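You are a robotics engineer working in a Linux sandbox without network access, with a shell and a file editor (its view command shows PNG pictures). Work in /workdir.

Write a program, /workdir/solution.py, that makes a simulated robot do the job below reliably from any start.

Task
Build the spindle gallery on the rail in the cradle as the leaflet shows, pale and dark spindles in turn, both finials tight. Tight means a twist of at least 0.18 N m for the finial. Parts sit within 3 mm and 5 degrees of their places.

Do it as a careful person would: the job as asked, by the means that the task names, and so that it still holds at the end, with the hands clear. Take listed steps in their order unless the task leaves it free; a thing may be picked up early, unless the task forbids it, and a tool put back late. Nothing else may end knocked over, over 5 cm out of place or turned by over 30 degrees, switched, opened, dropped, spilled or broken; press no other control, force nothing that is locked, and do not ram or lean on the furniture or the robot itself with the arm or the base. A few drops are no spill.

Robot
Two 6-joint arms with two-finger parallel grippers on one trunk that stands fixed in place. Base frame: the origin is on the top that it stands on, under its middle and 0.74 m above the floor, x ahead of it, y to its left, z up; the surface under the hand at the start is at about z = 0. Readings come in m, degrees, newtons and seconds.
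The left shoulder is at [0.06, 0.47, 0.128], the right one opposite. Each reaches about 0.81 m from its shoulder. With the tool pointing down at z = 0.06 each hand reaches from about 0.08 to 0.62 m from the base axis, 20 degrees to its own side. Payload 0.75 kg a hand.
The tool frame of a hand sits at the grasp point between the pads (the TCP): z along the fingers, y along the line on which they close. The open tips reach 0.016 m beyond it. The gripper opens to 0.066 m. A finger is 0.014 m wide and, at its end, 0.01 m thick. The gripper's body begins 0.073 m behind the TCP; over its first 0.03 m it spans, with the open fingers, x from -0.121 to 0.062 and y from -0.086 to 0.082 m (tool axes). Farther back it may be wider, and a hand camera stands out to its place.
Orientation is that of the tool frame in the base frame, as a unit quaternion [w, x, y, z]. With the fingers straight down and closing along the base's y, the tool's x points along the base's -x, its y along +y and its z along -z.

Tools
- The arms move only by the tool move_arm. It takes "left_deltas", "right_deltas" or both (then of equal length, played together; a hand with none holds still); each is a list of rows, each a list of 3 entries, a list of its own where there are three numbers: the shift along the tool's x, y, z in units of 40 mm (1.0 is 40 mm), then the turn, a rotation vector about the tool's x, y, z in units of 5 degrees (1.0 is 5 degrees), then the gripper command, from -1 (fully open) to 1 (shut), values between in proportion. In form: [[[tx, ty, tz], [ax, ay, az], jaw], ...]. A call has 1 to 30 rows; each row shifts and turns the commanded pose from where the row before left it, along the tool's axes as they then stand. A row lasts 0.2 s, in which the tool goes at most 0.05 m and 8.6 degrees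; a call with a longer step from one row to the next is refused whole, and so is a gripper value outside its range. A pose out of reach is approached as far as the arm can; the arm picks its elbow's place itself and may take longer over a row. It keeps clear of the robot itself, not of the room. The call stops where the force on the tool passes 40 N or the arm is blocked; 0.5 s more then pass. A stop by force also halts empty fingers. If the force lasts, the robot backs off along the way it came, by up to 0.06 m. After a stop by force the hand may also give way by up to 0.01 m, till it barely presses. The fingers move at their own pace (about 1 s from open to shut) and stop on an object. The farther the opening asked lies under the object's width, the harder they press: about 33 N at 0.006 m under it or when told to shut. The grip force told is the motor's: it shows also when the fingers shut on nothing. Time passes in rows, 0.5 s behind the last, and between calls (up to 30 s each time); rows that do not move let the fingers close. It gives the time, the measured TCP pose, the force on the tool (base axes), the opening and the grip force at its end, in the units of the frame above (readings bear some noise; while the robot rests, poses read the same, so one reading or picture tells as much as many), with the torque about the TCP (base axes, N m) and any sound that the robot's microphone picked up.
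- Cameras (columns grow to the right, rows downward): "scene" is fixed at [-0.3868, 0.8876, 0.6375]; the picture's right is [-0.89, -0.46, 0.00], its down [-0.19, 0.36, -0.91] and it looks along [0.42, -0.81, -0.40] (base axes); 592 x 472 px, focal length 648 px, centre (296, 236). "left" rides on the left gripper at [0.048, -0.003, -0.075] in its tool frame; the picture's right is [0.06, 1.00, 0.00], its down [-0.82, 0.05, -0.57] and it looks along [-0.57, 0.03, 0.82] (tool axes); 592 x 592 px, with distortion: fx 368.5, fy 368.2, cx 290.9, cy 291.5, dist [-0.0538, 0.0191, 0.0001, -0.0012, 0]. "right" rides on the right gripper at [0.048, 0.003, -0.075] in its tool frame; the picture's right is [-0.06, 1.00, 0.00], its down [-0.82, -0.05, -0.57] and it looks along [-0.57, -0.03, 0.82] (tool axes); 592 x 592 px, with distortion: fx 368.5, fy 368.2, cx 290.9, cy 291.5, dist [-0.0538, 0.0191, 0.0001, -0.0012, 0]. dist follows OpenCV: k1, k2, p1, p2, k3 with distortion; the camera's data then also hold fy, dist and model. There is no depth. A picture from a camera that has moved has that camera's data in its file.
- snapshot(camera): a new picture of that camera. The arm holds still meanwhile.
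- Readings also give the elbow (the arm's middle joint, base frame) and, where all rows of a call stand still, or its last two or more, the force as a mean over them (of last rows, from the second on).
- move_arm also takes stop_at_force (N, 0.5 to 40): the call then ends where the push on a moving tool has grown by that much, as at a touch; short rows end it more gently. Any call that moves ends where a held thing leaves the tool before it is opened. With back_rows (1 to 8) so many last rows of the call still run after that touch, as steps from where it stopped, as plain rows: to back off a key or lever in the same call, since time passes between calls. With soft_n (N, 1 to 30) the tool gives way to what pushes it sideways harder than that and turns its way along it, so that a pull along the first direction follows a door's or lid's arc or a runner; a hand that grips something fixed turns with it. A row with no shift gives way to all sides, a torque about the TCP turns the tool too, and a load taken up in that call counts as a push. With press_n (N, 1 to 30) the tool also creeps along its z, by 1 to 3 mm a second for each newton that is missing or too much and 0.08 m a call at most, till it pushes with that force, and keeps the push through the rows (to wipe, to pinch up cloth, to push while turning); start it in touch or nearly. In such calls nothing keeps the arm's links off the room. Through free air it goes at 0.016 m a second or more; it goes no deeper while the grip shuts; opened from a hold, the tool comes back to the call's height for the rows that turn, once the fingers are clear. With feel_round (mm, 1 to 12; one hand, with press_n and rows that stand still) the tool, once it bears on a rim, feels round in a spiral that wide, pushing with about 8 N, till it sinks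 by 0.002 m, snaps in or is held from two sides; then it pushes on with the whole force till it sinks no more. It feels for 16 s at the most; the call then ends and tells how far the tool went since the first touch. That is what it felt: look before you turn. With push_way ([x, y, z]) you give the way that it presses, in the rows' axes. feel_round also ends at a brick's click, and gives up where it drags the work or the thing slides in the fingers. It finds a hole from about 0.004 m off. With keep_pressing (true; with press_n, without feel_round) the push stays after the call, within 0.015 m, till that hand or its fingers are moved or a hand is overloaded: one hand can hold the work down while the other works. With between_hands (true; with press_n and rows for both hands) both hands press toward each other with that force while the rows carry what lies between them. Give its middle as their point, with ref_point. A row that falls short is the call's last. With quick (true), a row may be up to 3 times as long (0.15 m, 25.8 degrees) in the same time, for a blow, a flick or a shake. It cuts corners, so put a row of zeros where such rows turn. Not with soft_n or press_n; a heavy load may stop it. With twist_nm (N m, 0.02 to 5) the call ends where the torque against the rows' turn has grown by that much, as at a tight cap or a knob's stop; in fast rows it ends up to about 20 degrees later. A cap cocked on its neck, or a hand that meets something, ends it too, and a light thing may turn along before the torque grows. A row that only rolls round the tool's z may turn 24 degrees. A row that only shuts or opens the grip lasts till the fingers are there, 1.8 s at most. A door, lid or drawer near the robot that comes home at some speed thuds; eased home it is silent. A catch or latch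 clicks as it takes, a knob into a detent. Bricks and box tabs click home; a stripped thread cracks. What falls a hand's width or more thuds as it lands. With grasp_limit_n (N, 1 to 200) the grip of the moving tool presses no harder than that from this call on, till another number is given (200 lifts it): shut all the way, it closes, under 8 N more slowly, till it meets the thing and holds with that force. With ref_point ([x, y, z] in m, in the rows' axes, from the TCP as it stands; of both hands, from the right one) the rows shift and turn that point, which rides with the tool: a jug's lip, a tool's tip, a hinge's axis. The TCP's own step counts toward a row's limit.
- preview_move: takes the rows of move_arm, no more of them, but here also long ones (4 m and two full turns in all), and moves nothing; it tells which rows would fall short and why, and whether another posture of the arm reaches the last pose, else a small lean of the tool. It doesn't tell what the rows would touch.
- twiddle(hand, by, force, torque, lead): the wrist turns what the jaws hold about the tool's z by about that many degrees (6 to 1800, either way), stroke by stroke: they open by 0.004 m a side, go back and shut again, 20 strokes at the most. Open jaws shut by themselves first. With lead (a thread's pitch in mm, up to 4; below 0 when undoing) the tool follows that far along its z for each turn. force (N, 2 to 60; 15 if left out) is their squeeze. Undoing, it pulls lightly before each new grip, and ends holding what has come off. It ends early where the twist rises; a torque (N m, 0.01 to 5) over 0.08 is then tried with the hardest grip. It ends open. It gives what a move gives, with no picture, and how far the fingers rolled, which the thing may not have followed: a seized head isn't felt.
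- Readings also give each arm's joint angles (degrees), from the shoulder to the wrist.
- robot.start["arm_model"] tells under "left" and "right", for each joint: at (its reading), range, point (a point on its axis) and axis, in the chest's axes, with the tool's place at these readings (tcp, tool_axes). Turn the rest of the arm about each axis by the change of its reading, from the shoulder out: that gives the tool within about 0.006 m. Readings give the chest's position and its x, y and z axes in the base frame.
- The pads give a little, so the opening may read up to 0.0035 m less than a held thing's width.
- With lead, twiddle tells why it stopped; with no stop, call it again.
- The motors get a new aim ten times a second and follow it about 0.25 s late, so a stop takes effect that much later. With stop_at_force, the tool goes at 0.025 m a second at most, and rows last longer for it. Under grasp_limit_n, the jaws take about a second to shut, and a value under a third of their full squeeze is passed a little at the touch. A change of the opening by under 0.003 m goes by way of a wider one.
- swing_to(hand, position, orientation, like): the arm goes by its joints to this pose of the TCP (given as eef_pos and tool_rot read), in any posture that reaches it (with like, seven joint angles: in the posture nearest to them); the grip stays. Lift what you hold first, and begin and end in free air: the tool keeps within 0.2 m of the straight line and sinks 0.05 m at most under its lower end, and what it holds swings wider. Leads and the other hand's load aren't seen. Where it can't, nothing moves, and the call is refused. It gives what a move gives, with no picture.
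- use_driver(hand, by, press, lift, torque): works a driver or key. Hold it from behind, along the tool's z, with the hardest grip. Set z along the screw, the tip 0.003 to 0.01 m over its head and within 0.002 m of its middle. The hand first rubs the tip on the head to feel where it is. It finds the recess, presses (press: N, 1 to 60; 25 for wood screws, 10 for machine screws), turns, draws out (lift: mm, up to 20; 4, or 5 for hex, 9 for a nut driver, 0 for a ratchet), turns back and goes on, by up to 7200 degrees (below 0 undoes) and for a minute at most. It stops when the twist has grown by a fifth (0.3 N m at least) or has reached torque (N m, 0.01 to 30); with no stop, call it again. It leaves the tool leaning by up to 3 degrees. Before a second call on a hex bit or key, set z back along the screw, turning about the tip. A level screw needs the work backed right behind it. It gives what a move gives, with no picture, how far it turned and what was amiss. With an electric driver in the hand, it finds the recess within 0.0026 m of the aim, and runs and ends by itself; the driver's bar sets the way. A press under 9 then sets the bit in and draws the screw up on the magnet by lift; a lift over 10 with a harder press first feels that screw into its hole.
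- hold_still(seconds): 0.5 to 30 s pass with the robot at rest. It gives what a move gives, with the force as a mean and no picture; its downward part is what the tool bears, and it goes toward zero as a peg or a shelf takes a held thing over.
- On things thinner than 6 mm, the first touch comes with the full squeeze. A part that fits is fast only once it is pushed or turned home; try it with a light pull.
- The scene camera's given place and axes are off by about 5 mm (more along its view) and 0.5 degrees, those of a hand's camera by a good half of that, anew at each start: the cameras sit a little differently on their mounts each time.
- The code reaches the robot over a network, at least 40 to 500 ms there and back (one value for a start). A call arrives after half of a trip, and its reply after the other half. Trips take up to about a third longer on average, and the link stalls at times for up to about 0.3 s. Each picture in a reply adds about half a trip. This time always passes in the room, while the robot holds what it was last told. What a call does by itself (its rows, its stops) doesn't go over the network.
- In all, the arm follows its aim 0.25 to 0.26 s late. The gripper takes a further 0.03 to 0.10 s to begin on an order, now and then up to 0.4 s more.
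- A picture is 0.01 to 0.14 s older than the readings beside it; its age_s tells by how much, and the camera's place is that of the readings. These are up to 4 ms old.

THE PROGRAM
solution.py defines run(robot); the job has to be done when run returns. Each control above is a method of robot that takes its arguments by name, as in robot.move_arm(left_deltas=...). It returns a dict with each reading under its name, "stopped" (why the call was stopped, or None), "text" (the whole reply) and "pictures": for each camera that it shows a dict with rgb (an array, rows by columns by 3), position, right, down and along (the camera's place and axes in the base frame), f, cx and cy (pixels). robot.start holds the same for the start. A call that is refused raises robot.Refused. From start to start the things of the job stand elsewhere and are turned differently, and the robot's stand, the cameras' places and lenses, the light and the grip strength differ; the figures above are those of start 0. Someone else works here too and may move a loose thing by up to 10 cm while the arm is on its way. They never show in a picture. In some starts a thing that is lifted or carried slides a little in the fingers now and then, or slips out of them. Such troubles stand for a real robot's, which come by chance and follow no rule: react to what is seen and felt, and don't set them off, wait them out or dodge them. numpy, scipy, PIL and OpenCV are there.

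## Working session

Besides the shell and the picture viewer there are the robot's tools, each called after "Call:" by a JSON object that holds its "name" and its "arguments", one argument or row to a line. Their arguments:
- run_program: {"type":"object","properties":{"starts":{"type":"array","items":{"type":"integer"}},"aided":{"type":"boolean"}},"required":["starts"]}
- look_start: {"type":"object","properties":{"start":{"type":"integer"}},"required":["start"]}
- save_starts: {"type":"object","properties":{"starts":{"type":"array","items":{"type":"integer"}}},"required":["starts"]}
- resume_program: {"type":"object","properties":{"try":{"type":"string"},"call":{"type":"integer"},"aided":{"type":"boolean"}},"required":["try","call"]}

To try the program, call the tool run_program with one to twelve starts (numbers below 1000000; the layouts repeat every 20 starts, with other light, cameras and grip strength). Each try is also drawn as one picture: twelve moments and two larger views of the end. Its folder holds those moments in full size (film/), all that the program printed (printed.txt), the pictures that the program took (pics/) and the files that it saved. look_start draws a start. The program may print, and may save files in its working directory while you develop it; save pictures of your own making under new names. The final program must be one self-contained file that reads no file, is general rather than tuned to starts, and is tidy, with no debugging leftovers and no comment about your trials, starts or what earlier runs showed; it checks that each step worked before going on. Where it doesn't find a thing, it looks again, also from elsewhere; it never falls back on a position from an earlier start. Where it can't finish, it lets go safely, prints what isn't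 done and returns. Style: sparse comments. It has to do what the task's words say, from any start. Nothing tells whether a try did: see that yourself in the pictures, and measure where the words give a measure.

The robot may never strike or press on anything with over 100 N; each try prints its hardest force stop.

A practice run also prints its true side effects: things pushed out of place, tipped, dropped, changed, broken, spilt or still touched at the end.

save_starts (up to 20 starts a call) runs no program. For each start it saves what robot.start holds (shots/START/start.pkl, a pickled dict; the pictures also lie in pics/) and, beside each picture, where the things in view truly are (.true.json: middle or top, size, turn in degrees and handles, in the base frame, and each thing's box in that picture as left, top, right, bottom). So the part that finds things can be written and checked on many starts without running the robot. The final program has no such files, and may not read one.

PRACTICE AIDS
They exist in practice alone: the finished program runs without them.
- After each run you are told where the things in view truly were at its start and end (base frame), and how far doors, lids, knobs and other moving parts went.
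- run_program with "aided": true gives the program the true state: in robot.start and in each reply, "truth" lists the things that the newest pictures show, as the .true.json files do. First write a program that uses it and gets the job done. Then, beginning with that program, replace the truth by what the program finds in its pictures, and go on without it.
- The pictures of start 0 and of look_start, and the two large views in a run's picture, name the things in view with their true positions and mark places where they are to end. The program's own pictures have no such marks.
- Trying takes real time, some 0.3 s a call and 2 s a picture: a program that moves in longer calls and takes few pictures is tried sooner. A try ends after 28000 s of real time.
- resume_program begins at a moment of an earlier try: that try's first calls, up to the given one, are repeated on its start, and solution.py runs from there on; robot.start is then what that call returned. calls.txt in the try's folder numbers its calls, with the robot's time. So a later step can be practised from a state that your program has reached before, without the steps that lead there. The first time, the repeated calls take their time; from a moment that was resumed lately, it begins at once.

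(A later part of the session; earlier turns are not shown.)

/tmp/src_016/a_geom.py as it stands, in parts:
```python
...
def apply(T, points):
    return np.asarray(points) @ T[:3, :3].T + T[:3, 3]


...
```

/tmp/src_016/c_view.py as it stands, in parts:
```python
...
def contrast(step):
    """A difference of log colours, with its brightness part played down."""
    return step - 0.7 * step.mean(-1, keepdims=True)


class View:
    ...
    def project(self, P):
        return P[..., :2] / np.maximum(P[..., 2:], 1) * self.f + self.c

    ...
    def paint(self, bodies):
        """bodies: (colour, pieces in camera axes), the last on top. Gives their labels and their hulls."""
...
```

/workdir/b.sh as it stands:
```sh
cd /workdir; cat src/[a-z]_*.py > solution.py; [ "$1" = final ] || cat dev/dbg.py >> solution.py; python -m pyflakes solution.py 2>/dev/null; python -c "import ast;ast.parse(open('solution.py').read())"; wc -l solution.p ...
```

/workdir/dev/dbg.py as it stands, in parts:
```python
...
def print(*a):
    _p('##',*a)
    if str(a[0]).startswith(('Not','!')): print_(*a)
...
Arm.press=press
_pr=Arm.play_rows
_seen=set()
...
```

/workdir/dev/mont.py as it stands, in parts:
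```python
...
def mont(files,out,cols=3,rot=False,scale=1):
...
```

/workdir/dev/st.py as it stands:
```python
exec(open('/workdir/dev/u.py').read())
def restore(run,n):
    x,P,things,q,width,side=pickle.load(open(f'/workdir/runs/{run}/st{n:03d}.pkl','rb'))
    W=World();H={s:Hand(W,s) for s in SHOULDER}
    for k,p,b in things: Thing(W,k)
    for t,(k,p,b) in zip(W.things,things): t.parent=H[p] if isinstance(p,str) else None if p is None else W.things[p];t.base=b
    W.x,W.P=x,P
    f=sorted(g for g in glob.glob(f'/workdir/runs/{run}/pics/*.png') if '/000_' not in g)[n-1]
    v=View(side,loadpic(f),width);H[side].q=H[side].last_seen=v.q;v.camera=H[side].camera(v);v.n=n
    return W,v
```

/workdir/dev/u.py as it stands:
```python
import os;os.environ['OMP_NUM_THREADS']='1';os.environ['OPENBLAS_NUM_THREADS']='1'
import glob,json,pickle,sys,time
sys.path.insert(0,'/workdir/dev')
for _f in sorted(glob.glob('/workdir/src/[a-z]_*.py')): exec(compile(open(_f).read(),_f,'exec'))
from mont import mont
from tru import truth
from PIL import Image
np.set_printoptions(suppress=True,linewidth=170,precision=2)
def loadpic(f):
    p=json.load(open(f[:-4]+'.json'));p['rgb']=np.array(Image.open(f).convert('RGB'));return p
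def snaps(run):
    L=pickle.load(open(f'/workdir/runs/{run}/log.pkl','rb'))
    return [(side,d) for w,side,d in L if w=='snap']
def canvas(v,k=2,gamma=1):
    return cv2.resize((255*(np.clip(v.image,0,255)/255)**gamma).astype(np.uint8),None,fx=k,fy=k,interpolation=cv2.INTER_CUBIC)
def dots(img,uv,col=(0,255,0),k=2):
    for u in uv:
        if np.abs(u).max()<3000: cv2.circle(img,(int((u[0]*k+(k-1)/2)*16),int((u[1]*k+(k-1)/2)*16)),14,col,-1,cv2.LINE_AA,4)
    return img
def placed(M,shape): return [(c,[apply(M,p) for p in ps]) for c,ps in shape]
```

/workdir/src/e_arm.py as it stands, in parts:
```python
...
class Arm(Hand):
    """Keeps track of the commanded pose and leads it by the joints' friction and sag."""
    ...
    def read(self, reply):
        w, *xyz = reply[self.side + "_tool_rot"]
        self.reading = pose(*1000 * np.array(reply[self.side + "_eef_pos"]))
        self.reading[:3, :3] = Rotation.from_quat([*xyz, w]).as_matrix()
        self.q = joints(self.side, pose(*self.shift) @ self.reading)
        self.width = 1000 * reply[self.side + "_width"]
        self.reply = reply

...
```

```bash
cd /workdir && for s in 101 102 103 105 107 108 110; do echo == $s; awk '/let go at/{f=1} f' runs/017_start$s/dbg.txt | grep -E "guess|locate|^## (pale|dark|post|finial) |Trouble|confirm" | head -14 | cut -c1-130; done; grep -h TEXT runs/017_start1*/dbg.txt | awk '!s[substr($0,1,75)]++' | cut -c1-520
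```

```text
== 101
## ! Trouble: rehearsal
##   guess dark [ 237. -148.   55.    0.   -0.  -90.] [0.   0.34]
##   guess dark [305. 206.  47.  -0.  -0. -57.] [0 0]
##   guess dark [246. 297.  47.  -0.  -0. -57.] [0 0]
locate dark False
##   guess dark [ 237. -147.   55.    0.   -0.  -90.] [0.   0.49 0.39]
##   guess dark [305. 206.  47.  -0.  -0. -57.] [0 0 0]
##   guess dark [246. 297.  47.  -0.  -0. -57.] [0 0 0]
locate dark False
##   guess dark [ 237. -147.   55.    0.   -0.  -90.] [0.   0.55 0.26]
##   guess dark [305. 206.  47.  -0.  -0. -57.] [0.   0.12 0.  ]
##   guess dark [246. 297.  47.  -0.  -0. -57.] [0 0 0]
locate dark False
##   guess dark [ 237. -147.   55.    0.   -0.  -90.] [0.   0.53 0.22]
== 102
## ! Trouble: rehearsal
##   guess dark [210. 186.  47.  -0.   0.  58.] [0.   0.09]
##   guess dark [258. 156.  47.  -0.   0.  58.] [0.   0.13]
##   guess dark [ 344. -148.   55.    0.   -0.   90.] [0 0]
##   guess dark [ 166.  215.    7. -114.   24.  114.] [0.   0.82]
##   guess dark [192. 208.   7.   6.  90.  -6.] [0.   0.28]
locate dark True [166.5 214.9   7. ] -66.4
## dark left 9.2 lean 55 [-60.   0.  55.]
##   confirm dark 0.8819875776397516 [ 0.2  0.   0.1  0.1  0.1 -0. ]
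== 103
## ! Trouble: rehearsal
##   guess pale [305. 263.  47.   0.  -0.  90.] [0 0]
##   guess pale [360. 155.  47.   0.  -0.  90.] [0 0]
##   guess pale [ 288. -178.   55.    0.    0.  -89.] [0 0]
##   guess pale [650. 495.   7.  74.  66. -74.] [0.   0.42]
##   guess pale [650. 378.   7.  71.  68. -71.] [0.   0.36]
##   guess pale [650. 465.   7.  74.  66. -74.] [0.   0.32]
##   guess pale [650. 428.   7.  62.  74. -62.] [0.   0.32]
locate pale False
##   guess pale [305. 264.  47.   0.  -0.  90.] [0 0 0]
##   guess pale [360. 155.  47.   0.  -0.  90.] [0.  0.1 0. ]
##   guess pale [ 288. -178.   55.    0.    0.  -89.] [0 0 0]
##   guess pale [650. 495.   7.  74.  66. -74.] [0.   0.42 0.  ]
##   guess pale [650. 305.   7.  65.  72. -65.] [0.   0.15 0.33]
== 105
## ! Trouble: rehearsal
##   guess finial [337.  42. 117.  -0.  -0.  91.] [0 0]
##   guess finial [ 268. -122.   18.    0.    0.  -11.] [0.   0.74]
##   guess finial [ 270. -121.   14.   17.   89.  -17.] [0.   0.88]
##   guess finial [ 270. -121.   14.  -20.   88.   20.] [0.   0.67]
##   guess finial [ 262. -118.   14.  -69.   69.   69.] [0.   0.35]
##   guess finial [ 262. -118.   14. -101.   42.  101.] [0.   0.52]
##   guess finial [ 262. -118.   14. -127.    0.  127.] [0.   0.59]
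##   guess finial [ 262. -118.   14.  101.   42. -101.] [0.  0.4]
##   guess finial [ 269. -121.   14.   59.   75.  -59.] [0.   0.68]
##   guess finial [ 270. -121.   14.   17.   89.  -17.] [0.   0.88]
locate finial True [ 269.8 -121.3   14. ] 3.3
## finial right 8.3 lean 0 [180.  30.  18.]
## finial left 0.3 lean 0 [128.   0. 117.]
== 107
## ! Trouble: rehearsal
##   guess post [295. 140.  62.   0.   0. -90.] [0.   0.03]
##   guess post [ 258. -216.   54.   -0.    0.   56.] [0 0]
##   guess post [ 291.  212.   11. -119.   16.  119.] [0.   0.65]
##   guess post [313. 207.  11. 119. -17. 119.] [0.   0.35]
##   guess post [320. 198.  11. -79.  62.  79.] [0.   0.22]
##   guess post [325. 177.  11.  79. -62.  79.] [0.  0.2]
##   guess post [280. 207.  11. -47.  81.  47.] [0.   0.14]
##   guess post [270. 188.  11.  47. -81.  47.] [0.   0.15]
locate post True [291.2 212.1  11. ] 72.2
## post right 10.3 lean 35 [-128.    0.   62.]
## ! Trouble: the post rack is not where it was
locate post rack False
locate post rack False
== 108
## ! Trouble: rehearsal
##   guess dark [340. 302.  48.  -0.  -0. -88.] [0.  0.8]
##   guess dark [343. 194.  47.  -0.  -0. -88.] [0.   0.08]
##   guess dark [ 289. -101.   55.    0.    0.  -90.] [0 0]
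##   guess dark [368. 293.   7.  13.  89. -13.] [0.   0.67]
##   guess dark [400. 282.   7.  16.  89. -16.] [0.   0.43]
locate dark True [339.6 301.7  47.6] -88.2
## dark left 6.4 lean 25 [60.  0. 55.]
## ! Trouble: the spindle rack is not where it was
##   guess spindle rack [301. 246.  -0.  -0.  -0. -83.] [0.   0.74]
##   guess spindle rack [302. 278.   0.   0.   0. -44.] [0.   0.08]
##   guess spindle rack [ 312.  220.    0.   -0.   -0. -176.] [0.   0.21]
locate spindle rack True [300.8 246.2  -0. ] -82.9
## dark left 6.1 lean 25 [60.  0. 55.]
== 110
## ! Trouble: rehearsal
##   guess finial [338.  45. 117.  -0.  -0.  90.] [0.   0.23]
##   guess finial [ 199. -128.   18.   -0.   -0.    3.] [0.   0.77]
##   guess finial [ 200. -122.   14.    0.   90.    0.] [0.   0.54]
##   guess finial [ 200. -122.   14.  -35.   85.   35.] [0.   0.47]
##   guess finial [ 200. -122.   14.  -69.   69.   69.] [0.   0.47]
##   guess finial [ 200. -122.   14. -101.   42.  101.] [0.   0.38]
##   guess finial [ 199. -129.   14.  122.   10. -122.] [0.   0.68]
##   guess finial [ 199. -129.   14.  106.   36. -106.] [0.   0.62]
##   guess finial [ 200. -122.   14.   69.   69.  -69.] [0.   0.59]
##   guess finial [ 200. -122.   14.   35.   85.  -35.] [0.  0.4]
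locate finial True [ 198.6 -127.6   18. ] 2.8
## finial right 8.1 lean 0 [180.  30.  18.]
## finial left 0.1 lean 0 [128.   0. 117.]
TEXT {'grasp_limit_n': 200} clock: 65.3 / left_eef_pos: [0.2979, 0.4791, 0.2875] / left_tool_rot: [-0.012, -0.011, 1.0, 0.024] / left_ft_force: [-1.5, -0.3, -0.9] / left_mean force: [-1.51, -0.03, -0.77] / left_ft_torque: [-0.01, 0.02, 0.0] / left_width: 0.0658 / left_grasp_force: 0.1 / left_joint angles: [0.2, -21.0, 0.0, 99.9, -2.9, 102.5, 0.8] / left_elbow: [0.0094, 0.4704, 0.4279] / right_eef_pos: [0.2178, -0.3217, 0.0556] / right_tool_rot: [0.013, -0.433, 0.901
TEXT {'stop_at_force': 14} clock: 85.5 / left_eef_pos: [0.2986, 0.4789, 0.2874] / left_tool_rot: [-0.012, -0.011, 1.0, 0.024] / left_ft_force: [0.8, 0.1, 0.5] / left_ft_torque: [0.02, 0.02, -0.01] / left_width: 0.0658 / left_grasp_force: 0.1 / left_joint angles: [0.2, -20.8, 0.0, 99.8, -2.8, 102.5, 0.8] / left_elbow: [0.0086, 0.4675, 0.4287] / right_eef_pos: [0.2362, 0.049, 0.0652] / right_tool_rot: [0.02, -0.687, 0.726, -0.002] / right_ft_force: [-0.2, 1.6, -1.2] / 
TEXT {'twist_nm': 0.08, 'grasp_limit_n': 15, 'press_n': 5} clock: 186.5 / left_eef_pos: [0.245, 0.0421, 0.1281] / left_tool_rot: [-0.031, 0.946, -0.322, 0.006] / left_ft_force: [2.0, -5.5, 12.0] / left_ft_torque: [0.11, 0.08, 0.09] / left_width: 0.0267 / left_grasp_force: 17.1 / left_joint angles: [67.9, 24.4, 0.0, 75.1, -2.9, 82.8, -149.4] / left_elbow: [0.1265, 0.307, 0.3747] / right_eef_pos: [0.3138, -0.4709, 0.2825] / right_tool_rot: [0.02, 0.031, 0.999, 0.0] / right_ft_force: [-0.8, 0.5, 0.3
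TEXT {'twist_nm': 0.08, 'grasp_limit_n': 15} clock: 216.8 / left_eef_pos: [0.2453, 0.0446, 0.129] / left_tool_rot: [-0.025, 0.947, -0.319, 0.009] / left_ft_force: [0.8, -3.4, 7.5] / left_ft_torque: [0.06, 0.13, 0.05] / left_width: 0.0267 / left_grasp_force: 16.0 / left_joint angles: [67.6, 23.3, 0.0, 76.6, -2.6, 81.5, -149.2] / left_elbow: [0.1259, 0.31, 0.3819] / right_eef_pos: [0.3138, -0.4709, 0.2823] / right_tool_rot: [0.019, 0.031, 0.999, -0.001] / right_ft_force: [-0.9, -0.3, 
TEXT {'twist_nm': 0.08, 'grasp_limit_n': 15} clock: 287.3 / left_eef_pos: [0.245, 0.0453, 0.1217] / left_tool_rot: [-0.02, 0.951, 0.309, 0.022] / left_ft_force: [-1.0, 3.8, -0.8] / left_ft_torque: [-0.15, -0.11, -0.23] / left_width: 0.0269 / left_grasp_force: 16.2 / left_joint angles: [67.6, 23.9, 0.0, 77.1, -2.8, 81.2, -75.9] / left_elbow: [0.1298, 0.3062, 0.378] / right_eef_pos: [0.3139, -0.471, 0.2829] / right_tool_rot: [0.019, 0.031, 0.999, -0.001] / right_ft_force: [-0.2, -0.2,
TEXT {'twist_nm': 0.25} clock: 300.9 / left_eef_pos: [0.2461, 0.0465, 0.1241] / left_tool_rot: [0.027, -0.543, 0.839, 0.015] / left_ft_force: [0.7, -1.6, 2.5] / left_ft_torque: [0.2, 0.08, 0.09] / left_width: 0.0264 / left_grasp_force: 32.0 / left_joint angles: [67.5, 23.7, 0.0, 76.9, -2.7, 81.6, 133.6] / left_elbow: [0.1263, 0.3086, 0.3795] / right_eef_pos: [0.3139, -0.471, 0.2829] / right_tool_rot: [0.019, 0.031, 0.999, -0.001] / right_ft_force: [0.1, 0.7, -0.
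TEXT {'press_n': 5, 'push_way': [0.004304080646212889, -0.003331269782836826, 0.9999851886560241]} clock: 303.1 / left_eef_pos: [0.2462, 0.0457, 0.1241] / left_tool_rot: [0.026, -0.543, 0.839, 0.008] / left_ft_force: [0.3, -2.3, 5.4] / left_mean force: [0.61, -1.49, 6.25] / left_ft_torque: [0.13, 0.13, 0.08] / left_width: 0.0264 / left_grasp_force: 31.6 / left_joint angles: [67.5, 23.4, 0.0, 77.4, -2.7, 80.7, 133.8] / left_elbow: [0.1271, 0.3094, 0.3801] / right_eef_pos: [0.3139, -0.471, 0.2829] / right_tool_rot: [
TEXT {'grasp_limit_n': 200} clock: 65.7 / left_eef_pos: [0.2498, 0.3044, 0.0579] / left_tool_rot: [0.221, 0.547, 0.793, -0.151] / left_ft_force: [0.0, -0.4, 5.3] / left_mean force: [0.11, -0.15, 3.42] / left_ft_torque: [-0.03, -0.02, 0.0] / left_width: 0.0127 / left_grasp_force: 31.9 / left_joint angles: [24.5, -21.7, 0.0, 153.5, 42.6, 32.4, -78.1] / left_elbow: [0.0072, 0.4914, 0.4315] / right_eef_pos: [0.2987, -0.4716, 0.2908] / right_tool_rot: [0.006, 0.002, 1.0,
TEXT {'grasp_limit_n': 200} clock: 67.1 / left_eef_pos: [0.3039, 0.4724, 0.288] / left_tool_rot: [0.005, -0.003, 1.0, 0.004] / left_ft_force: [-1.3, -0.3, -1.1] / left_mean force: [-1.38, -0.13, -0.39] / left_ft_torque: [-0.01, 0.05, 0.02] / left_width: 0.066 / left_grasp_force: 0.1 / left_joint angles: [-0.2, -21.1, 0.0, 99.8, -0.4, 100.7, 0.0] / left_elbow: [0.0074, 0.471, 0.4287] / right_eef_pos: [0.2126, 0.1715, 0.0536] / right_tool_rot: [0.223, -0.544, 0.789, 0
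TEXT {'stop_at_force': 14} clock: 134.1 / left_eef_pos: [0.3306, -0.1434, 0.0687] / left_tool_rot: [0.544, 0.212, 0.798, -0.148] / left_ft_force: [-0.9, 3.8, 9.7] / left_ft_torque: [0.04, 0.09, -0.12] / left_width: 0.0127 / left_grasp_force: 33.2 / left_joint angles: [78.1, 49.0, 0.0, 68.5, -86.8, 43.9, 108.0] / left_elbow: [0.1155, 0.2105, 0.2795] / right_eef_pos: [0.2917, -0.4696, 0.2875] / right_tool_rot: [-0.008, 0.026, 1.0, 0.013] / right_ft_force: [0.5, 1.0, 
TEXT {'press_n': 5, 'push_way': [0.9316872006322993, 0.003233242583193539, 0.3632471697348064]} clock: 137.1 / left_eef_pos: [0.3305, -0.1435, 0.0687] / left_tool_rot: [0.544, 0.214, 0.798, -0.146] / left_ft_force: [0.5, 0.5, 8.7] / left_mean force: [0.53, 2.08, 9.38] / left_ft_torque: [-0.15, -0.1, -0.15] / left_width: 0.0127 / left_grasp_force: 32.4 / left_joint angles: [78.1, 49.0, 0.0, 68.4, -86.7, 43.9, 107.6] / left_elbow: [0.1155, 0.2105, 0.2795] / right_eef_pos: [0.2917, -0.4696, 0.2875] / right_tool_rot: [
TEXT {'grasp_limit_n': 200} clock: 62.1 / left_eef_pos: [0.3087, 0.2726, 0.052] / left_tool_rot: [0.238, 0.655, 0.682, -0.221] / left_ft_force: [-0.4, -0.6, 2.3] / left_mean force: [0.03, 0.61, 2.4] / left_ft_torque: [-0.06, 0.05, -0.07] / left_width: 0.012 / left_grasp_force: 32.6 / left_joint angles: [17.2, -1.9, 0.0, 139.2, 56.7, 43.5, -113.5] / left_elbow: [0.1089, 0.457, 0.4294] / right_eef_pos: [0.3009, -0.4736, 0.2903] / right_tool_rot: [0.005, -0.001, 1.0, -
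TEXT {'stop_at_force': 14} clock: 189.2 / left_eef_pos: [0.2786, -0.1797, 0.0701] / left_tool_rot: [0.286, 0.554, 0.754, -0.205] / left_ft_force: [1.4, -4.6, 9.9] / left_ft_torque: [0.14, 0.13, -0.01] / left_width: 0.0125 / left_grasp_force: 33.2 / left_joint angles: [71.3, 47.6, 0.0, 55.2, 0.9, 36.2, -1.9] / left_elbow: [0.1432, 0.2241, 0.2886] / right_eef_pos: [0.3003, -0.4736, 0.2913] / right_tool_rot: [0.008, -0.002, 1.0, -0.003] / right_ft_force: [-0.3, 1.0, 0
TEXT {'grasp_limit_n': 200} clock: 63.1 / left_eef_pos: [0.2453, 0.3426, 0.0587] / left_tool_rot: [0.16, 0.392, 0.9, -0.1] / left_ft_force: [-0.3, -0.2, 5.5] / left_mean force: [0.75, -0.74, 3.84] / left_ft_torque: [0.14, 0.16, -0.11] / left_width: 0.0125 / left_grasp_force: 28.2 / left_joint angles: [24.8, -27.0, 0.0, 153.4, 18.8, 36.2, -35.9] / left_elbow: [-0.0159, 0.5047, 0.4206] / right_eef_pos: [0.2986, -0.4713, 0.2908] / right_tool_rot: [0.005, 0.002, 1.0, -0
TEXT {'grasp_limit_n': 200} clock: 69.7 / left_eef_pos: [0.311, 0.4702, 0.2909] / left_tool_rot: [0.031, -0.012, 0.999, -0.001] / left_ft_force: [2.5, 0.4, 0.2] / left_mean force: [3.0, -0.31, 1.22] / left_ft_torque: [-0.01, -0.08, 0.01] / left_width: 0.066 / left_grasp_force: 0.1 / left_joint angles: [-0.3, -21.5, 0.0, 99.8, 0.2, 98.3, 1.1] / left_elbow: [0.0061, 0.4684, 0.4273] / right_eef_pos: [0.2884, -0.3658, 0.059] / right_tool_rot: [0.124, -0.166, 0.978, 0.02
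TEXT {'stop_at_force': 14} clock: 91.2 / left_eef_pos: [0.3099, 0.4709, 0.2914] / left_tool_rot: [0.031, -0.013, 0.999, -0.002] / left_ft_force: [0.9, 0.4, 1.3] / left_ft_torque: [0.01, 0.01, 0.03] / left_width: 0.066 / left_grasp_force: 0.0 / left_joint angles: [-0.3, -21.8, 0.0, 99.9, 0.2, 98.4, 1.1] / left_elbow: [0.0027, 0.4685, 0.4305] / right_eef_pos: [0.3416, 0.0347, 0.067] / right_tool_rot: [0.097, -0.699, 0.701, 0.106] / right_ft_force: [3.1, 2.5, 11.3] / ri
TEXT {'stop_at_force': 12} clock: 154.3 / left_eef_pos: [0.3089, 0.4707, 0.2928] / left_tool_rot: [0.034, -0.012, 0.999, -0.002] / left_ft_force: [0.1, 0.3, -0.5] / left_ft_torque: [0.02, 0.01, 0.02] / left_width: 0.066 / left_grasp_force: 0.1 / left_joint angles: [-0.4, -22.1, 0.0, 99.9, 0.2, 98.4, 1.1] / left_elbow: [-0.0014, 0.4689, 0.4283] / right_eef_pos: [0.1855, 0.0226, 0.0249] / right_tool_rot: [-0.02, -0.602, 0.798, -0.007] / right_ft_force: [-2.0, -6.2, -
TEXT {'twist_nm': 0.08, 'grasp_limit_n': 15, 'press_n': 5} clock: 195.9 / left_eef_pos: [0.3355, 0.0272, 0.1289] / left_tool_rot: [0.021, 0.972, -0.234, 0.016] / left_ft_force: [-3.7, 4.2, 0.5] / left_ft_torque: [-0.25, -0.06, -0.01] / left_width: 0.0268 / left_grasp_force: 13.1 / left_joint angles: [58.0, 32.6, 0.0, 61.3, 0.4, 83.1, -149.2] / left_elbow: [0.1716, 0.2907, 0.3469] / right_eef_pos: [0.2988, -0.4725, 0.2884] / right_tool_rot: [-0.007, 0.012, 1.0, 0.013] / right_ft_force: [-1.2, -1.1
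TEXT {'twist_nm': 0.08, 'grasp_limit_n': 15} clock: 209.7 / left_eef_pos: [0.3334, 0.0286, 0.1328] / left_tool_rot: [0.024, 0.971, -0.238, 0.025] / left_ft_force: [3.0, -3.6, 9.7] / left_ft_torque: [0.17, 0.14, 0.01] / left_width: 0.0268 / left_grasp_force: 13.8 / left_joint angles: [58.2, 31.2, 0.0, 63.0, 0.0, 81.8, -149.4] / left_elbow: [0.1683, 0.294, 0.3544] / right_eef_pos: [0.2988, -0.4725, 0.2884] / right_tool_rot: [-0.007, 0.012, 1.0, 0.013] / right_ft_force: [-0.3, -0.9, -0
TEXT {'twist_nm': 0.08, 'grasp_limit_n': 15} clock: 281.4 / left_eef_pos: [0.3339, 0.0305, 0.1289] / left_tool_rot: [0.035, 0.777, 0.629, -0.002] / left_ft_force: [-2.6, 4.6, 0.5] / left_ft_torque: [-0.13, -0.05, -0.14] / left_width: 0.0267 / left_grasp_force: 12.5 / left_joint angles: [58.2, 30.9, 0.0, 64.2, -0.3, 81.0, -43.9] / left_elbow: [0.167, 0.2977, 0.3527] / right_eef_pos: [0.2989, -0.4725, 0.2881] / right_tool_rot: [-0.009, 0.012, 1.0, 0.013] / right_ft_force: [-0.5, 0.0, 
TEXT {'twist_nm': 0.25} clock: 289.2 / left_eef_pos: [0.334, 0.0298, 0.1289] / left_tool_rot: [0.002, -0.55, 0.834, -0.036] / left_ft_force: [0.8, -2.7, 2.0] / left_ft_torque: [0.13, 0.04, 0.12] / left_width: 0.0263 / left_grasp_force: 20.9 / left_joint angles: [58.2, 30.9, 0.0, 64.1, -0.3, 80.8, 125.0] / left_elbow: [0.1682, 0.2956, 0.3559] / right_eef_pos: [0.2989, -0.4725, 0.2881] / right_tool_rot: [-0.008, 0.012, 1.0, 0.012] / right_ft_force: [-0.3, -1.0, 0.
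TEXT {'press_n': 5, 'push_way': [-0.0025970531234314155, 0.011489264149103564, 0.9999306236556543]} clock: 291.4 / left_eef_pos: [0.3347, 0.0286, 0.1291] / left_tool_rot: [0.001, -0.551, 0.833, -0.041] / left_ft_force: [0.7, -1.1, 4.2] / left_mean force: [1.41, -2.63, 7.72] / left_ft_torque: [-0.12, -0.04, 0.1] / left_width: 0.0263 / left_grasp_force: 21.2 / left_joint angles: [58.2, 30.8, 0.0, 64.4, -0.2, 80.1, 125.1] / left_elbow: [0.1682, 0.2956, 0.3559] / right_eef_pos: [0.2989, -0.4725, 0.2881] / right_tool_ro
TEXT {'grasp_limit_n': 200} clock: 59.4 / left_eef_pos: [0.1036, 0.2696, 0.0589] / left_tool_rot: [0.118, 0.644, 0.745, -0.127] / left_ft_force: [-0.6, 0.6, 7.2] / left_mean force: [0.11, 0.95, 4.75] / left_ft_torque: [0.2, 0.1, -0.06] / left_width: 0.0125 / left_grasp_force: 24.9 / left_joint angles: [72.6, -32.4, 0.0, 156.1, 8.7, 37.4, -15.3] / left_elbow: [0.0253, 0.5765, 0.4146] / right_eef_pos: [0.2987, -0.4715, 0.2912] / right_tool_rot: [0.006, 0.002, 1.0, -0.
TEXT {'grasp_limit_n': 200} clock: 64.2 / left_eef_pos: [0.2979, 0.4744, 0.2888] / left_tool_rot: [-0.009, 0.004, 1.0, 0.014] / left_ft_force: [-0.5, 0.6, -0.2] / left_mean force: [-0.61, 0.23, -0.31] / left_ft_torque: [-0.03, 0.03, -0.02] / left_width: 0.0663 / left_grasp_force: 0.1 / left_joint angles: [0.3, -21.1, 0.0, 99.8, -1.6, 102.5, -0.5] / left_elbow: [0.0089, 0.4723, 0.4315] / right_eef_pos: [0.2476, -0.2219, 0.0601] / right_tool_rot: [0.275, 0.269, 0.917,
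TEXT {'stop_at_force': 14} clock: 170.7 / left_eef_pos: [0.2942, 0.4734, 0.2891] / left_tool_rot: [-0.003, 0.005, 1.0, 0.011] / left_ft_force: [0.5, 0.3, 0.0] / left_ft_torque: [0.0, -0.03, 0.02] / left_width: 0.0663 / left_grasp_force: 0.1 / left_joint angles: [0.3, -22.2, 0.0, 100.6, -1.3, 102.0, -0.6] / left_elbow: [0.0017, 0.4713, 0.4272] / right_eef_pos: [0.2951, 0.132, 0.0694] / right_tool_rot: [-0.206, 0.682, -0.668, -0.217] / right_ft_force: [-1.2, -3.1, 5.
TEXT {'grasp_limit_n': 200} clock: 63.0 / left_eef_pos: [0.3389, 0.3068, 0.0568] / left_tool_rot: [0.16, 0.683, 0.696, -0.153] / left_ft_force: [-1.2, 0.6, 1.6] / left_mean force: [-0.59, 1.04, 1.84] / left_ft_torque: [0.0, -0.06, 0.09] / left_width: 0.0127 / left_grasp_force: 33.0 / left_joint angles: [15.6, -0.7, 0.0, 130.5, 34.0, 47.4, -96.1] / left_elbow: [0.1159, 0.4533, 0.428] / right_eef_pos: [0.2981, -0.4704, 0.2915] / right_tool_rot: [0.004, 0.0, 1.0, 0.0] / 
TEXT {'stop_at_force': 14} clock: 187.5 / left_eef_pos: [0.2894, -0.0919, 0.0637] / left_tool_rot: [0.189, 0.597, 0.767, -0.142] / left_ft_force: [1.5, -2.1, 8.3] / left_ft_torque: [0.27, 0.1, -0.04] / left_width: 0.0127 / left_grasp_force: 33.2 / left_joint angles: [66.5, 37.4, 0.0, 69.7, 5.3, 46.0, -12.1] / left_elbow: [0.1491, 0.2608, 0.3293] / right_eef_pos: [0.2976, -0.4709, 0.2925] / right_tool_rot: [0.006, 0.0, 1.0, 0.0] / right_ft_force: [-0.1, 0.2, 0.3] / ri
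TEXT {'grasp_limit_n': 200} clock: 67.3 / left_eef_pos: [0.309, 0.4688, 0.2904] / left_tool_rot: [0.015, 0.042, 0.999, -0.003] / left_ft_force: [2.7, 0.2, -1.0] / left_mean force: [2.27, -0.26, 0.41] / left_ft_torque: [0.02, -0.06, 0.0] / left_width: 0.0659 / left_grasp_force: 0.0 / left_joint angles: [-0.1, -20.8, 0.0, 99.2, 0.5, 99.9, -4.9] / left_elbow: [0.0082, 0.4699, 0.4286] / right_eef_pos: [0.3804, -0.2007, 0.06] / right_tool_rot: [0.297, -0.061, 0.953, 0.01
TEXT {'stop_at_force': 14} clock: 90.5 / left_eef_pos: [0.3079, 0.469, 0.2912] / left_tool_rot: [0.017, 0.042, 0.999, -0.003] / left_ft_force: [1.6, 0.2, 1.0] / left_ft_torque: [0.0, -0.02, 0.01] / left_width: 0.0659 / left_grasp_force: 0.1 / left_joint angles: [-0.2, -21.0, 0.0, 99.2, 0.5, 100.0, -4.9] / left_elbow: [0.0089, 0.4704, 0.4278] / right_eef_pos: [0.289, 0.1365, 0.0744] / right_tool_rot: [-0.243, 0.686, -0.649, -0.219] / right_ft_force: [0.0, 0.2, 4.4] / 
TEXT {'stop_at_force': 12} clock: 194.3 / left_eef_pos: [0.3045, 0.4703, 0.2879] / left_tool_rot: [0.017, 0.032, 0.999, -0.005] / left_ft_force: [0.0, 1.2, 0.0] / left_ft_torque: [-0.02, 0.05, -0.01] / left_width: 0.0662 / left_grasp_force: 0.1 / left_joint angles: [-0.6, -21.9, 0.0, 100.6, 0.6, 99.4, -4.2] / left_elbow: [0.0042, 0.4709, 0.4267] / right_eef_pos: [0.1814, -0.0236, 0.0269] / right_tool_rot: [0.009, -0.629, 0.777, 0.012] / right_ft_force: [-0.8, -0.1,
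TEXT {'twist_nm': 0.08, 'grasp_limit_n': 15, 'press_n': 5} clock: 241.3 / left_eef_pos: [0.2895, 0.1334, 0.1315] / left_tool_rot: [0.01, 0.976, -0.219, 0.009] / left_ft_force: [1.6, -3.8, 13.2] / left_ft_torque: [0.17, 0.05, 0.0] / left_width: 0.0268 / left_grasp_force: 16.9 / left_joint angles: [55.6, 10.5, 0.0, 95.2, 0.1, 72.7, -149.7] / left_elbow: [0.1238, 0.3785, 0.414] / right_eef_pos: [0.3108, -0.4734, 0.2889] / right_tool_rot: [0.025, -0.028, 0.999, 0.014] / right_ft_force: [-0.5, -0.4, 0
TEXT {'twist_nm': 0.08, 'grasp_limit_n': 15} clock: 284.2 / left_eef_pos: [0.287, 0.1377, 0.1296] / left_tool_rot: [0.016, 0.978, -0.206, 0.004] / left_ft_force: [-0.4, 0.2, 1.3] / left_ft_torque: [-0.07, -0.03, 0.02] / left_width: 0.0266 / left_grasp_force: 12.9 / left_joint angles: [55.2, 9.7, 0.0, 96.7, 1.0, 72.1, -149.0] / left_elbow: [0.1237, 0.3799, 0.4148] / right_eef_pos: [0.311, -0.4734, 0.2886] / right_tool_rot: [0.026, -0.028, 0.999, 0.015] / right_ft_force: [0.4, 0.5, 0.
TEXT {'twist_nm': 0.08, 'grasp_limit_n': 15} clock: 341.0 / left_eef_pos: [0.2868, 0.1376, 0.1269] / left_tool_rot: [0.014, 0.93, 0.367, -0.006] / left_ft_force: [0.1, 0.1, 0.7] / left_ft_torque: [0.04, -0.02, -0.18] / left_width: 0.0269 / left_grasp_force: 16.4 / left_joint angles: [55.2, 9.9, 0.0, 96.9, 1.0, 71.8, -82.0] / left_elbow: [0.1222, 0.3803, 0.4147] / right_eef_pos: [0.311, -0.4734, 0.2885] / right_tool_rot: [0.025, -0.028, 0.999, 0.015] / right_ft_force: [-0.4, -0.8, 0.
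TEXT {'twist_nm': 0.25} clock: 349.3 / left_eef_pos: [0.2876, 0.1385, 0.127] / left_tool_rot: [-0.009, -0.628, 0.778, -0.011] / left_ft_force: [-0.4, 1.4, -0.7] / left_ft_torque: [0.1, -0.01, 0.15] / left_width: 0.0261 / left_grasp_force: 33.5 / left_joint angles: [55.0, 9.9, 0.0, 96.9, 1.1, 71.9, 132.4] / left_elbow: [0.1222, 0.3803, 0.4147] / right_eef_pos: [0.311, -0.4734, 0.2885] / right_tool_rot: [0.025, -0.028, 0.999, 0.015] / right_ft_force: [-0.1, 0.3, -
TEXT {'press_n': 5, 'push_way': [0.00359236876654723, -0.0012253595737789457, 0.9999927966643357]} clock: 351.7 / left_eef_pos: [0.2881, 0.1371, 0.1269] / left_tool_rot: [-0.011, -0.629, 0.778, -0.016] / left_ft_force: [-1.5, -0.2, 2.8] / left_mean force: [0.07, -0.2, 6.89] / left_ft_torque: [-0.16, -0.13, 0.11] / left_width: 0.0261 / left_grasp_force: 32.9 / left_joint angles: [55.0, 9.8, 0.0, 97.1, 1.2, 71.2, 132.5] / left_elbow: [0.1223, 0.3815, 0.4155] / right_eef_pos: [0.311, -0.4734, 0.2885] / right_tool_rot:
TEXT {'grasp_limit_n': 200} clock: 73.4 / left_eef_pos: [0.2997, 0.4689, 0.2892] / left_tool_rot: [0.0, -0.017, 1.0, -0.003] / left_ft_force: [1.9, 0.2, 0.6] / left_mean force: [2.46, -0.34, 0.6] / left_ft_torque: [0.04, -0.06, 0.01] / left_width: 0.066 / left_grasp_force: 0.0 / left_joint angles: [0.0, -21.4, 0.0, 99.8, 0.3, 101.6, 2.0] / left_elbow: [0.0055, 0.4703, 0.4278] / right_eef_pos: [0.3232, -0.439, 0.0646] / right_tool_rot: [0.189, 0.105, 0.975, -0.043] / r
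TEXT {'stop_at_force': 14} clock: 97.8 / left_eef_pos: [0.2987, 0.469, 0.2902] / left_tool_rot: [0.001, -0.017, 1.0, -0.003] / left_ft_force: [0.9, -0.5, 0.3] / left_ft_torque: [0.01, -0.04, 0.03] / left_width: 0.066 / left_grasp_force: 0.0 / left_joint angles: [0.0, -21.6, 0.0, 99.9, 0.3, 101.7, 2.0] / left_elbow: [0.004, 0.4651, 0.4309] / right_eef_pos: [0.3381, 0.0403, 0.0676] / right_tool_rot: [-0.13, 0.707, -0.688, -0.1] / right_ft_force: [2.4, 1.9, 9.0] / right
TEXT {'stop_at_force': 14} clock: 251.2 / left_eef_pos: [0.3485, 0.0401, 0.1291] / left_tool_rot: [-0.119, -0.147, 0.982, -0.025] / left_ft_force: [-6.0, 7.6, -2.0] / left_ft_torque: [-0.19, -0.07, 0.05] / left_width: 0.0275 / left_grasp_force: 21.4 / left_joint angles: [51.1, 37.8, 0.0, 53.3, 13.3, 93.3, 68.3] / left_elbow: [0.2067, 0.2947, 0.3297] / right_eef_pos: [0.3031, -0.4836, 0.2861] / right_tool_rot: [-0.005, 0.01, 0.999, -0.04] / right_ft_force: [-0.2, 0.
TEXT {'press_n': 5, 'push_way': [-0.23082840953567194, 0.020260841234082647, 0.9727835029767513]} clock: 255.3 / left_eef_pos: [0.3494, 0.0389, 0.1259] / left_tool_rot: [-0.117, -0.148, 0.982, -0.026] / left_ft_force: [2.9, -2.5, 4.6] / left_mean force: [1.32, -0.75, 4.76] / left_ft_torque: [-0.01, 0.05, 0.01] / left_width: 0.0274 / left_grasp_force: 22.3 / left_joint angles: [51.1, 38.0, 0.0, 53.5, 13.2, 92.7, 68.4] / left_elbow: [0.2093, 0.2922, 0.3276] / right_eef_pos: [0.3031, -0.4836, 0.2861] / right_tool_rot:
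TEXT {'twist_nm': 0.08, 'grasp_limit_n': 15, 'press_n': 5} clock: 260.7 / left_eef_pos: [0.3392, 0.0327, 0.1062] / left_tool_rot: [0.068, 0.975, -0.183, -0.104] / left_ft_force: [-3.2, -2.4, 6.1] / left_ft_torque: [-0.16, -0.24, 0.12] / left_width: 0.027 / left_grasp_force: 12.0 / left_joint angles: [52.2, 37.9, 0.0, 57.6, 13.8, 88.5, -150.0] / left_elbow: [0.2012, 0.2859, 0.3273] / right_eef_pos: [0.303, -0.4836, 0.2861] / right_tool_rot: [-0.005, 0.01, 0.999, -0.04] / right_ft_force: [-1.0, 0.1
TEXT {'twist_nm': 0.08, 'grasp_limit_n': 15} clock: 440.1 / left_eef_pos: [0.3392, 0.041, 0.1308] / left_tool_rot: [0.001, 0.975, -0.223, -0.006] / left_ft_force: [-1.9, 2.6, -0.8] / left_ft_torque: [-0.18, -0.1, 0.03] / left_width: 0.0268 / left_grasp_force: 14.4 / left_joint angles: [56.8, 33.1, 0.0, 60.1, 0.4, 87.2, -149.1] / left_elbow: [0.1788, 0.2932, 0.3497] / right_eef_pos: [0.3042, -0.4817, 0.2899] / right_tool_rot: [0.007, 0.006, 1.0, -0.025] / right_ft_force: [-0.5, 0.2, 
TEXT {'twist_nm': 0.08, 'grasp_limit_n': 15} clock: 534.7 / left_eef_pos: [0.3396, 0.0412, 0.1249] / left_tool_rot: [-0.001, 0.735, 0.678, -0.002] / left_ft_force: [0.5, -1.3, 1.6] / left_ft_torque: [0.14, 0.14, -0.07] / left_width: 0.027 / left_grasp_force: 11.4 / left_joint angles: [56.8, 32.9, 0.0, 61.4, 0.2, 85.7, -38.0] / left_elbow: [0.1746, 0.2935, 0.3462] / right_eef_pos: [0.3042, -0.4817, 0.2899] / right_tool_rot: [0.007, 0.006, 1.0, -0.025] / right_ft_force: [-0.5, 0.3, 0.
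TEXT {'twist_nm': 0.25} clock: 543.6 / left_eef_pos: [0.34, 0.0414, 0.1245] / left_tool_rot: [-0.004, -0.601, 0.799, 0.001] / left_ft_force: [2.5, -5.6, 3.7] / left_ft_torque: [0.18, 0.06, 0.12] / left_width: 0.0266 / left_grasp_force: 21.9 / left_joint angles: [56.7, 32.9, 0.0, 61.6, 0.4, 85.5, 130.5] / left_elbow: [0.1749, 0.2906, 0.3504] / right_eef_pos: [0.3042, -0.4817, 0.2899] / right_tool_rot: [0.007, 0.006, 1.0, -0.025] / right_ft_force: [-0.3, 0.5, -0.4
TEXT {'grasp_limit_n': 200} clock: 142.8 / left_eef_pos: [0.3031, 0.4811, 0.2885] / left_tool_rot: [-0.002, 0.008, 1.0, 0.022] / left_ft_force: [-2.1, -0.4, -1.7] / left_mean force: [-1.51, -0.11, -0.96] / left_ft_torque: [-0.02, -0.01, -0.01] / left_width: 0.0658 / left_grasp_force: 0.1 / left_joint angles: [-0.5, -20.7, 0.0, 99.5, -2.5, 101.4, -2.0] / left_elbow: [0.009, 0.4672, 0.4283] / right_eef_pos: [0.2113, -0.3166, 0.0663] / right_tool_rot: [0.009, -0.495, 0
TEXT {'stop_at_force': 14} clock: 169.3 / left_eef_pos: [0.3037, 0.4812, 0.2884] / left_tool_rot: [-0.003, 0.008, 1.0, 0.022] / left_ft_force: [-0.8, 0.4, -0.8] / left_ft_torque: [-0.02, -0.01, 0.02] / left_width: 0.0658 / left_grasp_force: 0.0 / left_joint angles: [-0.5, -20.6, 0.0, 99.4, -2.6, 101.5, -2.0] / left_elbow: [0.009, 0.4672, 0.4283] / right_eef_pos: [0.1852, 0.0467, 0.0782] / right_tool_rot: [0.014, -0.699, 0.714, 0.016] / right_ft_force: [0.8, 1.8, 11
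TEXT {'stop_at_force': 14} clock: 256.7 / left_eef_pos: [0.304, 0.4813, 0.2878] / left_tool_rot: [-0.004, 0.008, 1.0, 0.023] / left_ft_force: [-1.3, 0.0, -0.1] / left_ft_torque: [-0.03, -0.02, -0.01] / left_width: 0.0658 / left_grasp_force: 0.0 / left_joint angles: [-0.5, -20.4, 0.0, 99.4, -2.6, 101.5, -2.0] / left_elbow: [0.01, 0.4709, 0.4313] / right_eef_pos: [0.1848, 0.0433, 0.1405] / right_tool_rot: [0.014, -0.703, 0.711, 0.011] / right_ft_force: [-2.7, -8.2, -
TEXT {'twist_nm': 0.08, 'grasp_limit_n': 15, 'press_n': 5} clock: 261.0 / left_eef_pos: [0.304, 0.4813, 0.2877] / left_tool_rot: [-0.004, 0.008, 1.0, 0.023] / left_ft_force: [0.2, 0.2, -0.6] / left_ft_torque: [-0.02, -0.01, -0.03] / left_width: 0.0658 / left_grasp_force: 0.0 / left_joint angles: [-0.5, -20.4, 0.0, 99.4, -2.6, 101.5, -2.0] / left_elbow: [0.01, 0.4709, 0.4313] / right_eef_pos: [0.1843, 0.0453, 0.137] / right_tool_rot: [-0.01, 0.597, 0.802, 0.017] / right_ft_force: [1.3, 1.7, 7.1] / r
TEXT {'twist_nm': 0.08, 'grasp_limit_n': 15} clock: 296.9 / left_eef_pos: [0.3041, 0.4813, 0.2877] / left_tool_rot: [-0.004, 0.008, 1.0, 0.023] / left_ft_force: [-0.4, -0.4, -0.7] / left_ft_torque: [0.01, 0.0, 0.0] / left_width: 0.0658 / left_grasp_force: 0.0 / left_joint angles: [-0.5, -20.4, 0.0, 99.4, -2.6, 101.5, -2.0] / left_elbow: [0.01, 0.4709, 0.4313] / right_eef_pos: [0.185, 0.0454, 0.1363] / right_tool_rot: [-0.013, 0.599, 0.8, 0.015] / right_ft_force: [1.9, 6.1, 11.0] / rig
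TEXT {'twist_nm': 0.08, 'grasp_limit_n': 15} clock: 369.2 / left_eef_pos: [0.3041, 0.4813, 0.2877] / left_tool_rot: [-0.004, 0.008, 1.0, 0.023] / left_ft_force: [-0.7, 0.8, -0.4] / left_ft_torque: [0.02, -0.01, 0.0] / left_width: 0.0658 / left_grasp_force: 0.0 / left_joint angles: [-0.5, -20.4, 0.0, 99.4, -2.6, 101.5, -2.0] / left_elbow: [0.01, 0.4709, 0.4313] / right_eef_pos: [0.1852, 0.0466, 0.1314] / right_tool_rot: [0.005, -0.206, 0.978, 0.02] / right_ft_force: [-1.4, -4.8, -1.8
TEXT {'twist_nm': 0.25} clock: 385.7 / left_eef_pos: [0.3041, 0.4813, 0.2877] / left_tool_rot: [-0.004, 0.008, 1.0, 0.023] / left_ft_force: [0.1, 0.7, -0.5] / left_ft_torque: [0.01, -0.01, 0.04] / left_width: 0.0658 / left_grasp_force: 0.1 / left_joint angles: [-0.5, -20.4, 0.0, 99.4, -2.6, 101.5, -2.0] / left_elbow: [0.01, 0.4709, 0.4313] / right_eef_pos: [0.185, 0.0469, 0.1335] / right_tool_rot: [-0.019, 0.972, 0.233, 0.005] / right_ft_force: [-1.2, -5.0, -2.1
TEXT {'press_n': 5, 'push_way': [-0.0033137085348352857, -0.0039684251922611135, 0.9999866353793132]} clock: 388.3 / left_eef_pos: [0.3041, 0.4813, 0.2877] / left_tool_rot: [-0.004, 0.008, 1.0, 0.023] / left_ft_force: [-0.3, -0.9, -0.4] / left_mean force: [-0.15, -0.12, 0.02] / left_ft_torque: [0.01, 0.04, 0.02] / left_width: 0.0658 / left_grasp_force: 0.0 / left_joint angles: [-0.5, -20.4, 0.0, 99.4, -2.6, 101.5, -2.0] / left_elbow: [0.01, 0.4709, 0.4313] / right_eef_pos: [0.1862, 0.0478, 0.1332] / right_tool_rot:
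```

```bash
cd /workdir && cat > dev/crop.py <<'E'
exec(open('/workdir/dev/st.py').read())
def crop(run,n,p,half=70,k=3):
    W,v=restore(run,n);uv=v.project(apply(inv(v.camera),np.array([p],float)))[0]
    im=cv2.getRectSubPix(np.clip(v.image,0,255).astype(np.uint8),(2*half,2*half),tuple(map(float,uv)))
    return cv2.resize(im,None,fx=k,fy=k,interpolation=cv2.INTER_CUBIC)[::-1,::-1].copy()
def after(run):
    t=open(f'/workdir/runs/{run}/dbg.txt').read().split('let go at')[1]
    return [int(l.split()[1]) for l in t.split('\n') if l.startswith('look')]
def bestviews(run,p,m=2,upto=8):
    r=[]
    for n in after(run)[:upto]:
        W,v=restore(run,n);uv=v.project(apply(inv(v.camera),np.array([p],float)))[0];r.append((norm(uv-(296,200)),n))
    return [n for _,n in sorted(r)[:m]]
E
python - <<'E'
exec(open('dev/crop.py').read())
ims=[]
for s,p in ((101,(233,-140,57)),(104,(268,124,56)),(106,(93,225,26)),(107,(288,212,11)),(108,(411,352,7)),(110,(165,4,14))):
    run=f'017_start{s}'
    ns=bestviews(run,p);print(s,ns)
    for n in (ns*2)[:2]: ims.append(crop(run,n,p,80,2))
mont(ims,'/tmp/a.png',4)
E
```

```text
101 [16, 18]
104 [17, 15]
106 [17, 16]
107 [17, 20]
108 [17, 22]
110 [33, 27]
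```

View /tmp/a.png

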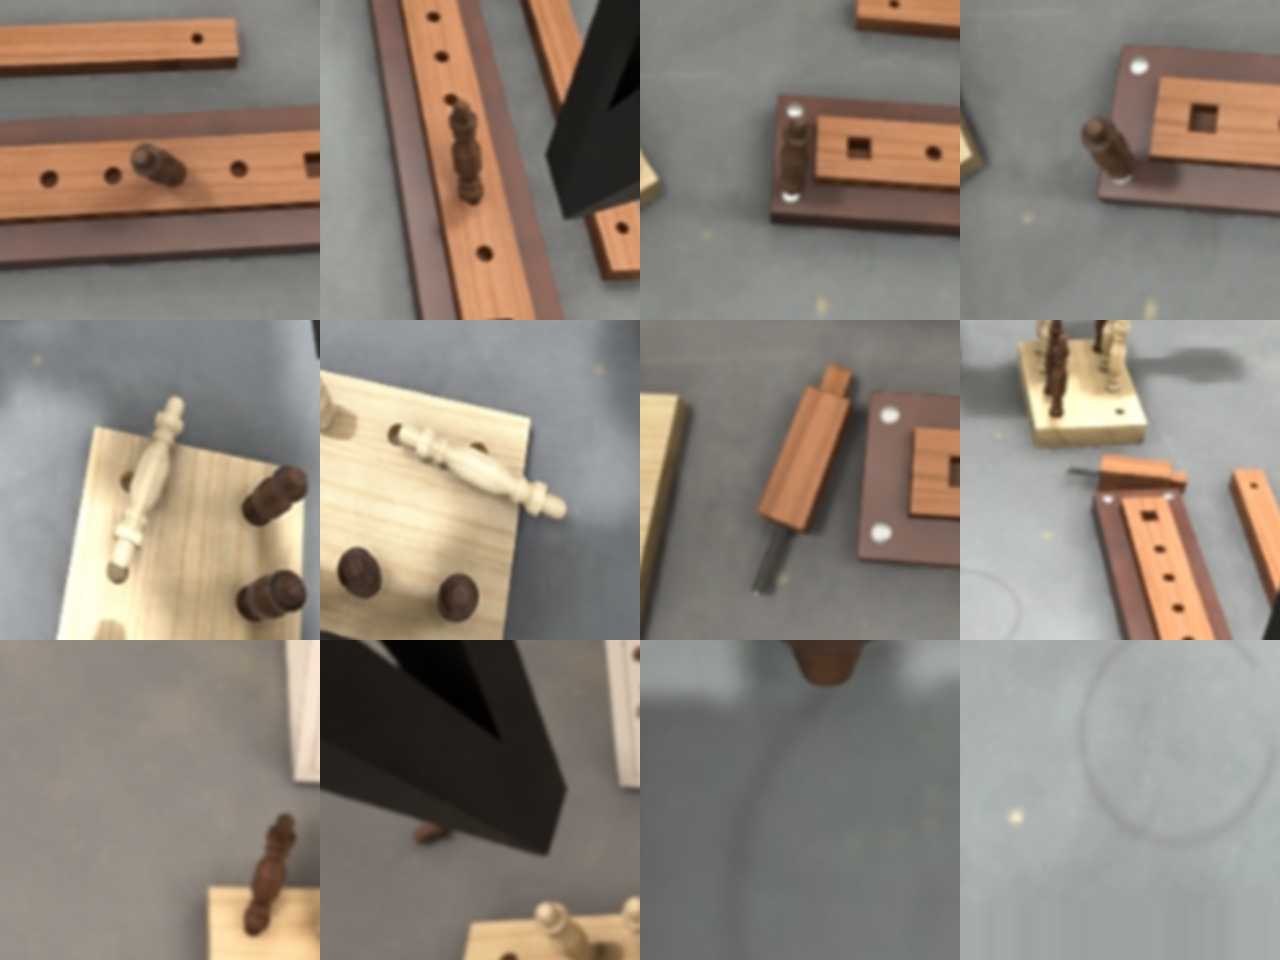

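```bash
cd /workdir && sed -i "s/^    if o and k not in _seen.*$/    pass/" dev/dbg.py && python - <<'E'
s=open('dev/dbg.py').read()
s=s[:s.index('_pr=Arm.play_rows')]
open('dev/dbg.py','w').write(s)
E
cat > dev/odd.py <<'E'
exec(open('/workdir/dev/crop.py').read())
def oddities(self, view):
    bodies = self.bodies(view)[0]
    labels, kernel = view.paint(bodies)[0], np.ones((7, 7), np.uint8)
    plain = np.array([True] + [colour in ("rack", "rail", "cradle") for colour, _ in bodies])
    clear = plain[labels] & (cv2.dilate(labels, kernel) == cv2.erode(labels, kernel))
    tone = np.log(view.image + 10)
    grain = abs(tone - cv2.GaussianBlur(tone, (0, 0), 2)).mean(-1) * clear
    grain = cv2.GaussianBlur(grain, (0, 0), 3) / (cv2.GaussianBlur(clear.astype(np.float32), (0, 0), 3) + 1e-3)
    for label in np.unique(labels[clear]):
        here = clear & (labels == label)
        tone[here] -= np.median(tone[here], 0)
        grain[here] -= np.median(grain[here])
    return norm(contrast(cv2.GaussianBlur(tone,(0,0),1.2)), axis=-1), grain, clear
if __name__=='__main__':
    ims=[]
    for s,p in ((104,(268,124,56)),(106,(93,225,26)),(101,(233,-140,57))):
        run=f'017_start{s}';n=bestviews(run,p)[0];W,v=restore(run,n)
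        c,g,clear=oddities(W,v)
        f=lambda a:np.where(clear[...,None],np.clip(a*255,0,255)[...,None],(0,0,120)).astype(np.uint8)[::-1,::-1].copy()
        ims+=[canvas(v,1)[::-1,::-1].copy(),f(c/0.3),f(g/0.02)]
    mont(ims,'/tmp/a.png',3,False,0.7)
E
python dev/odd.py
```

```text
(no output)
```

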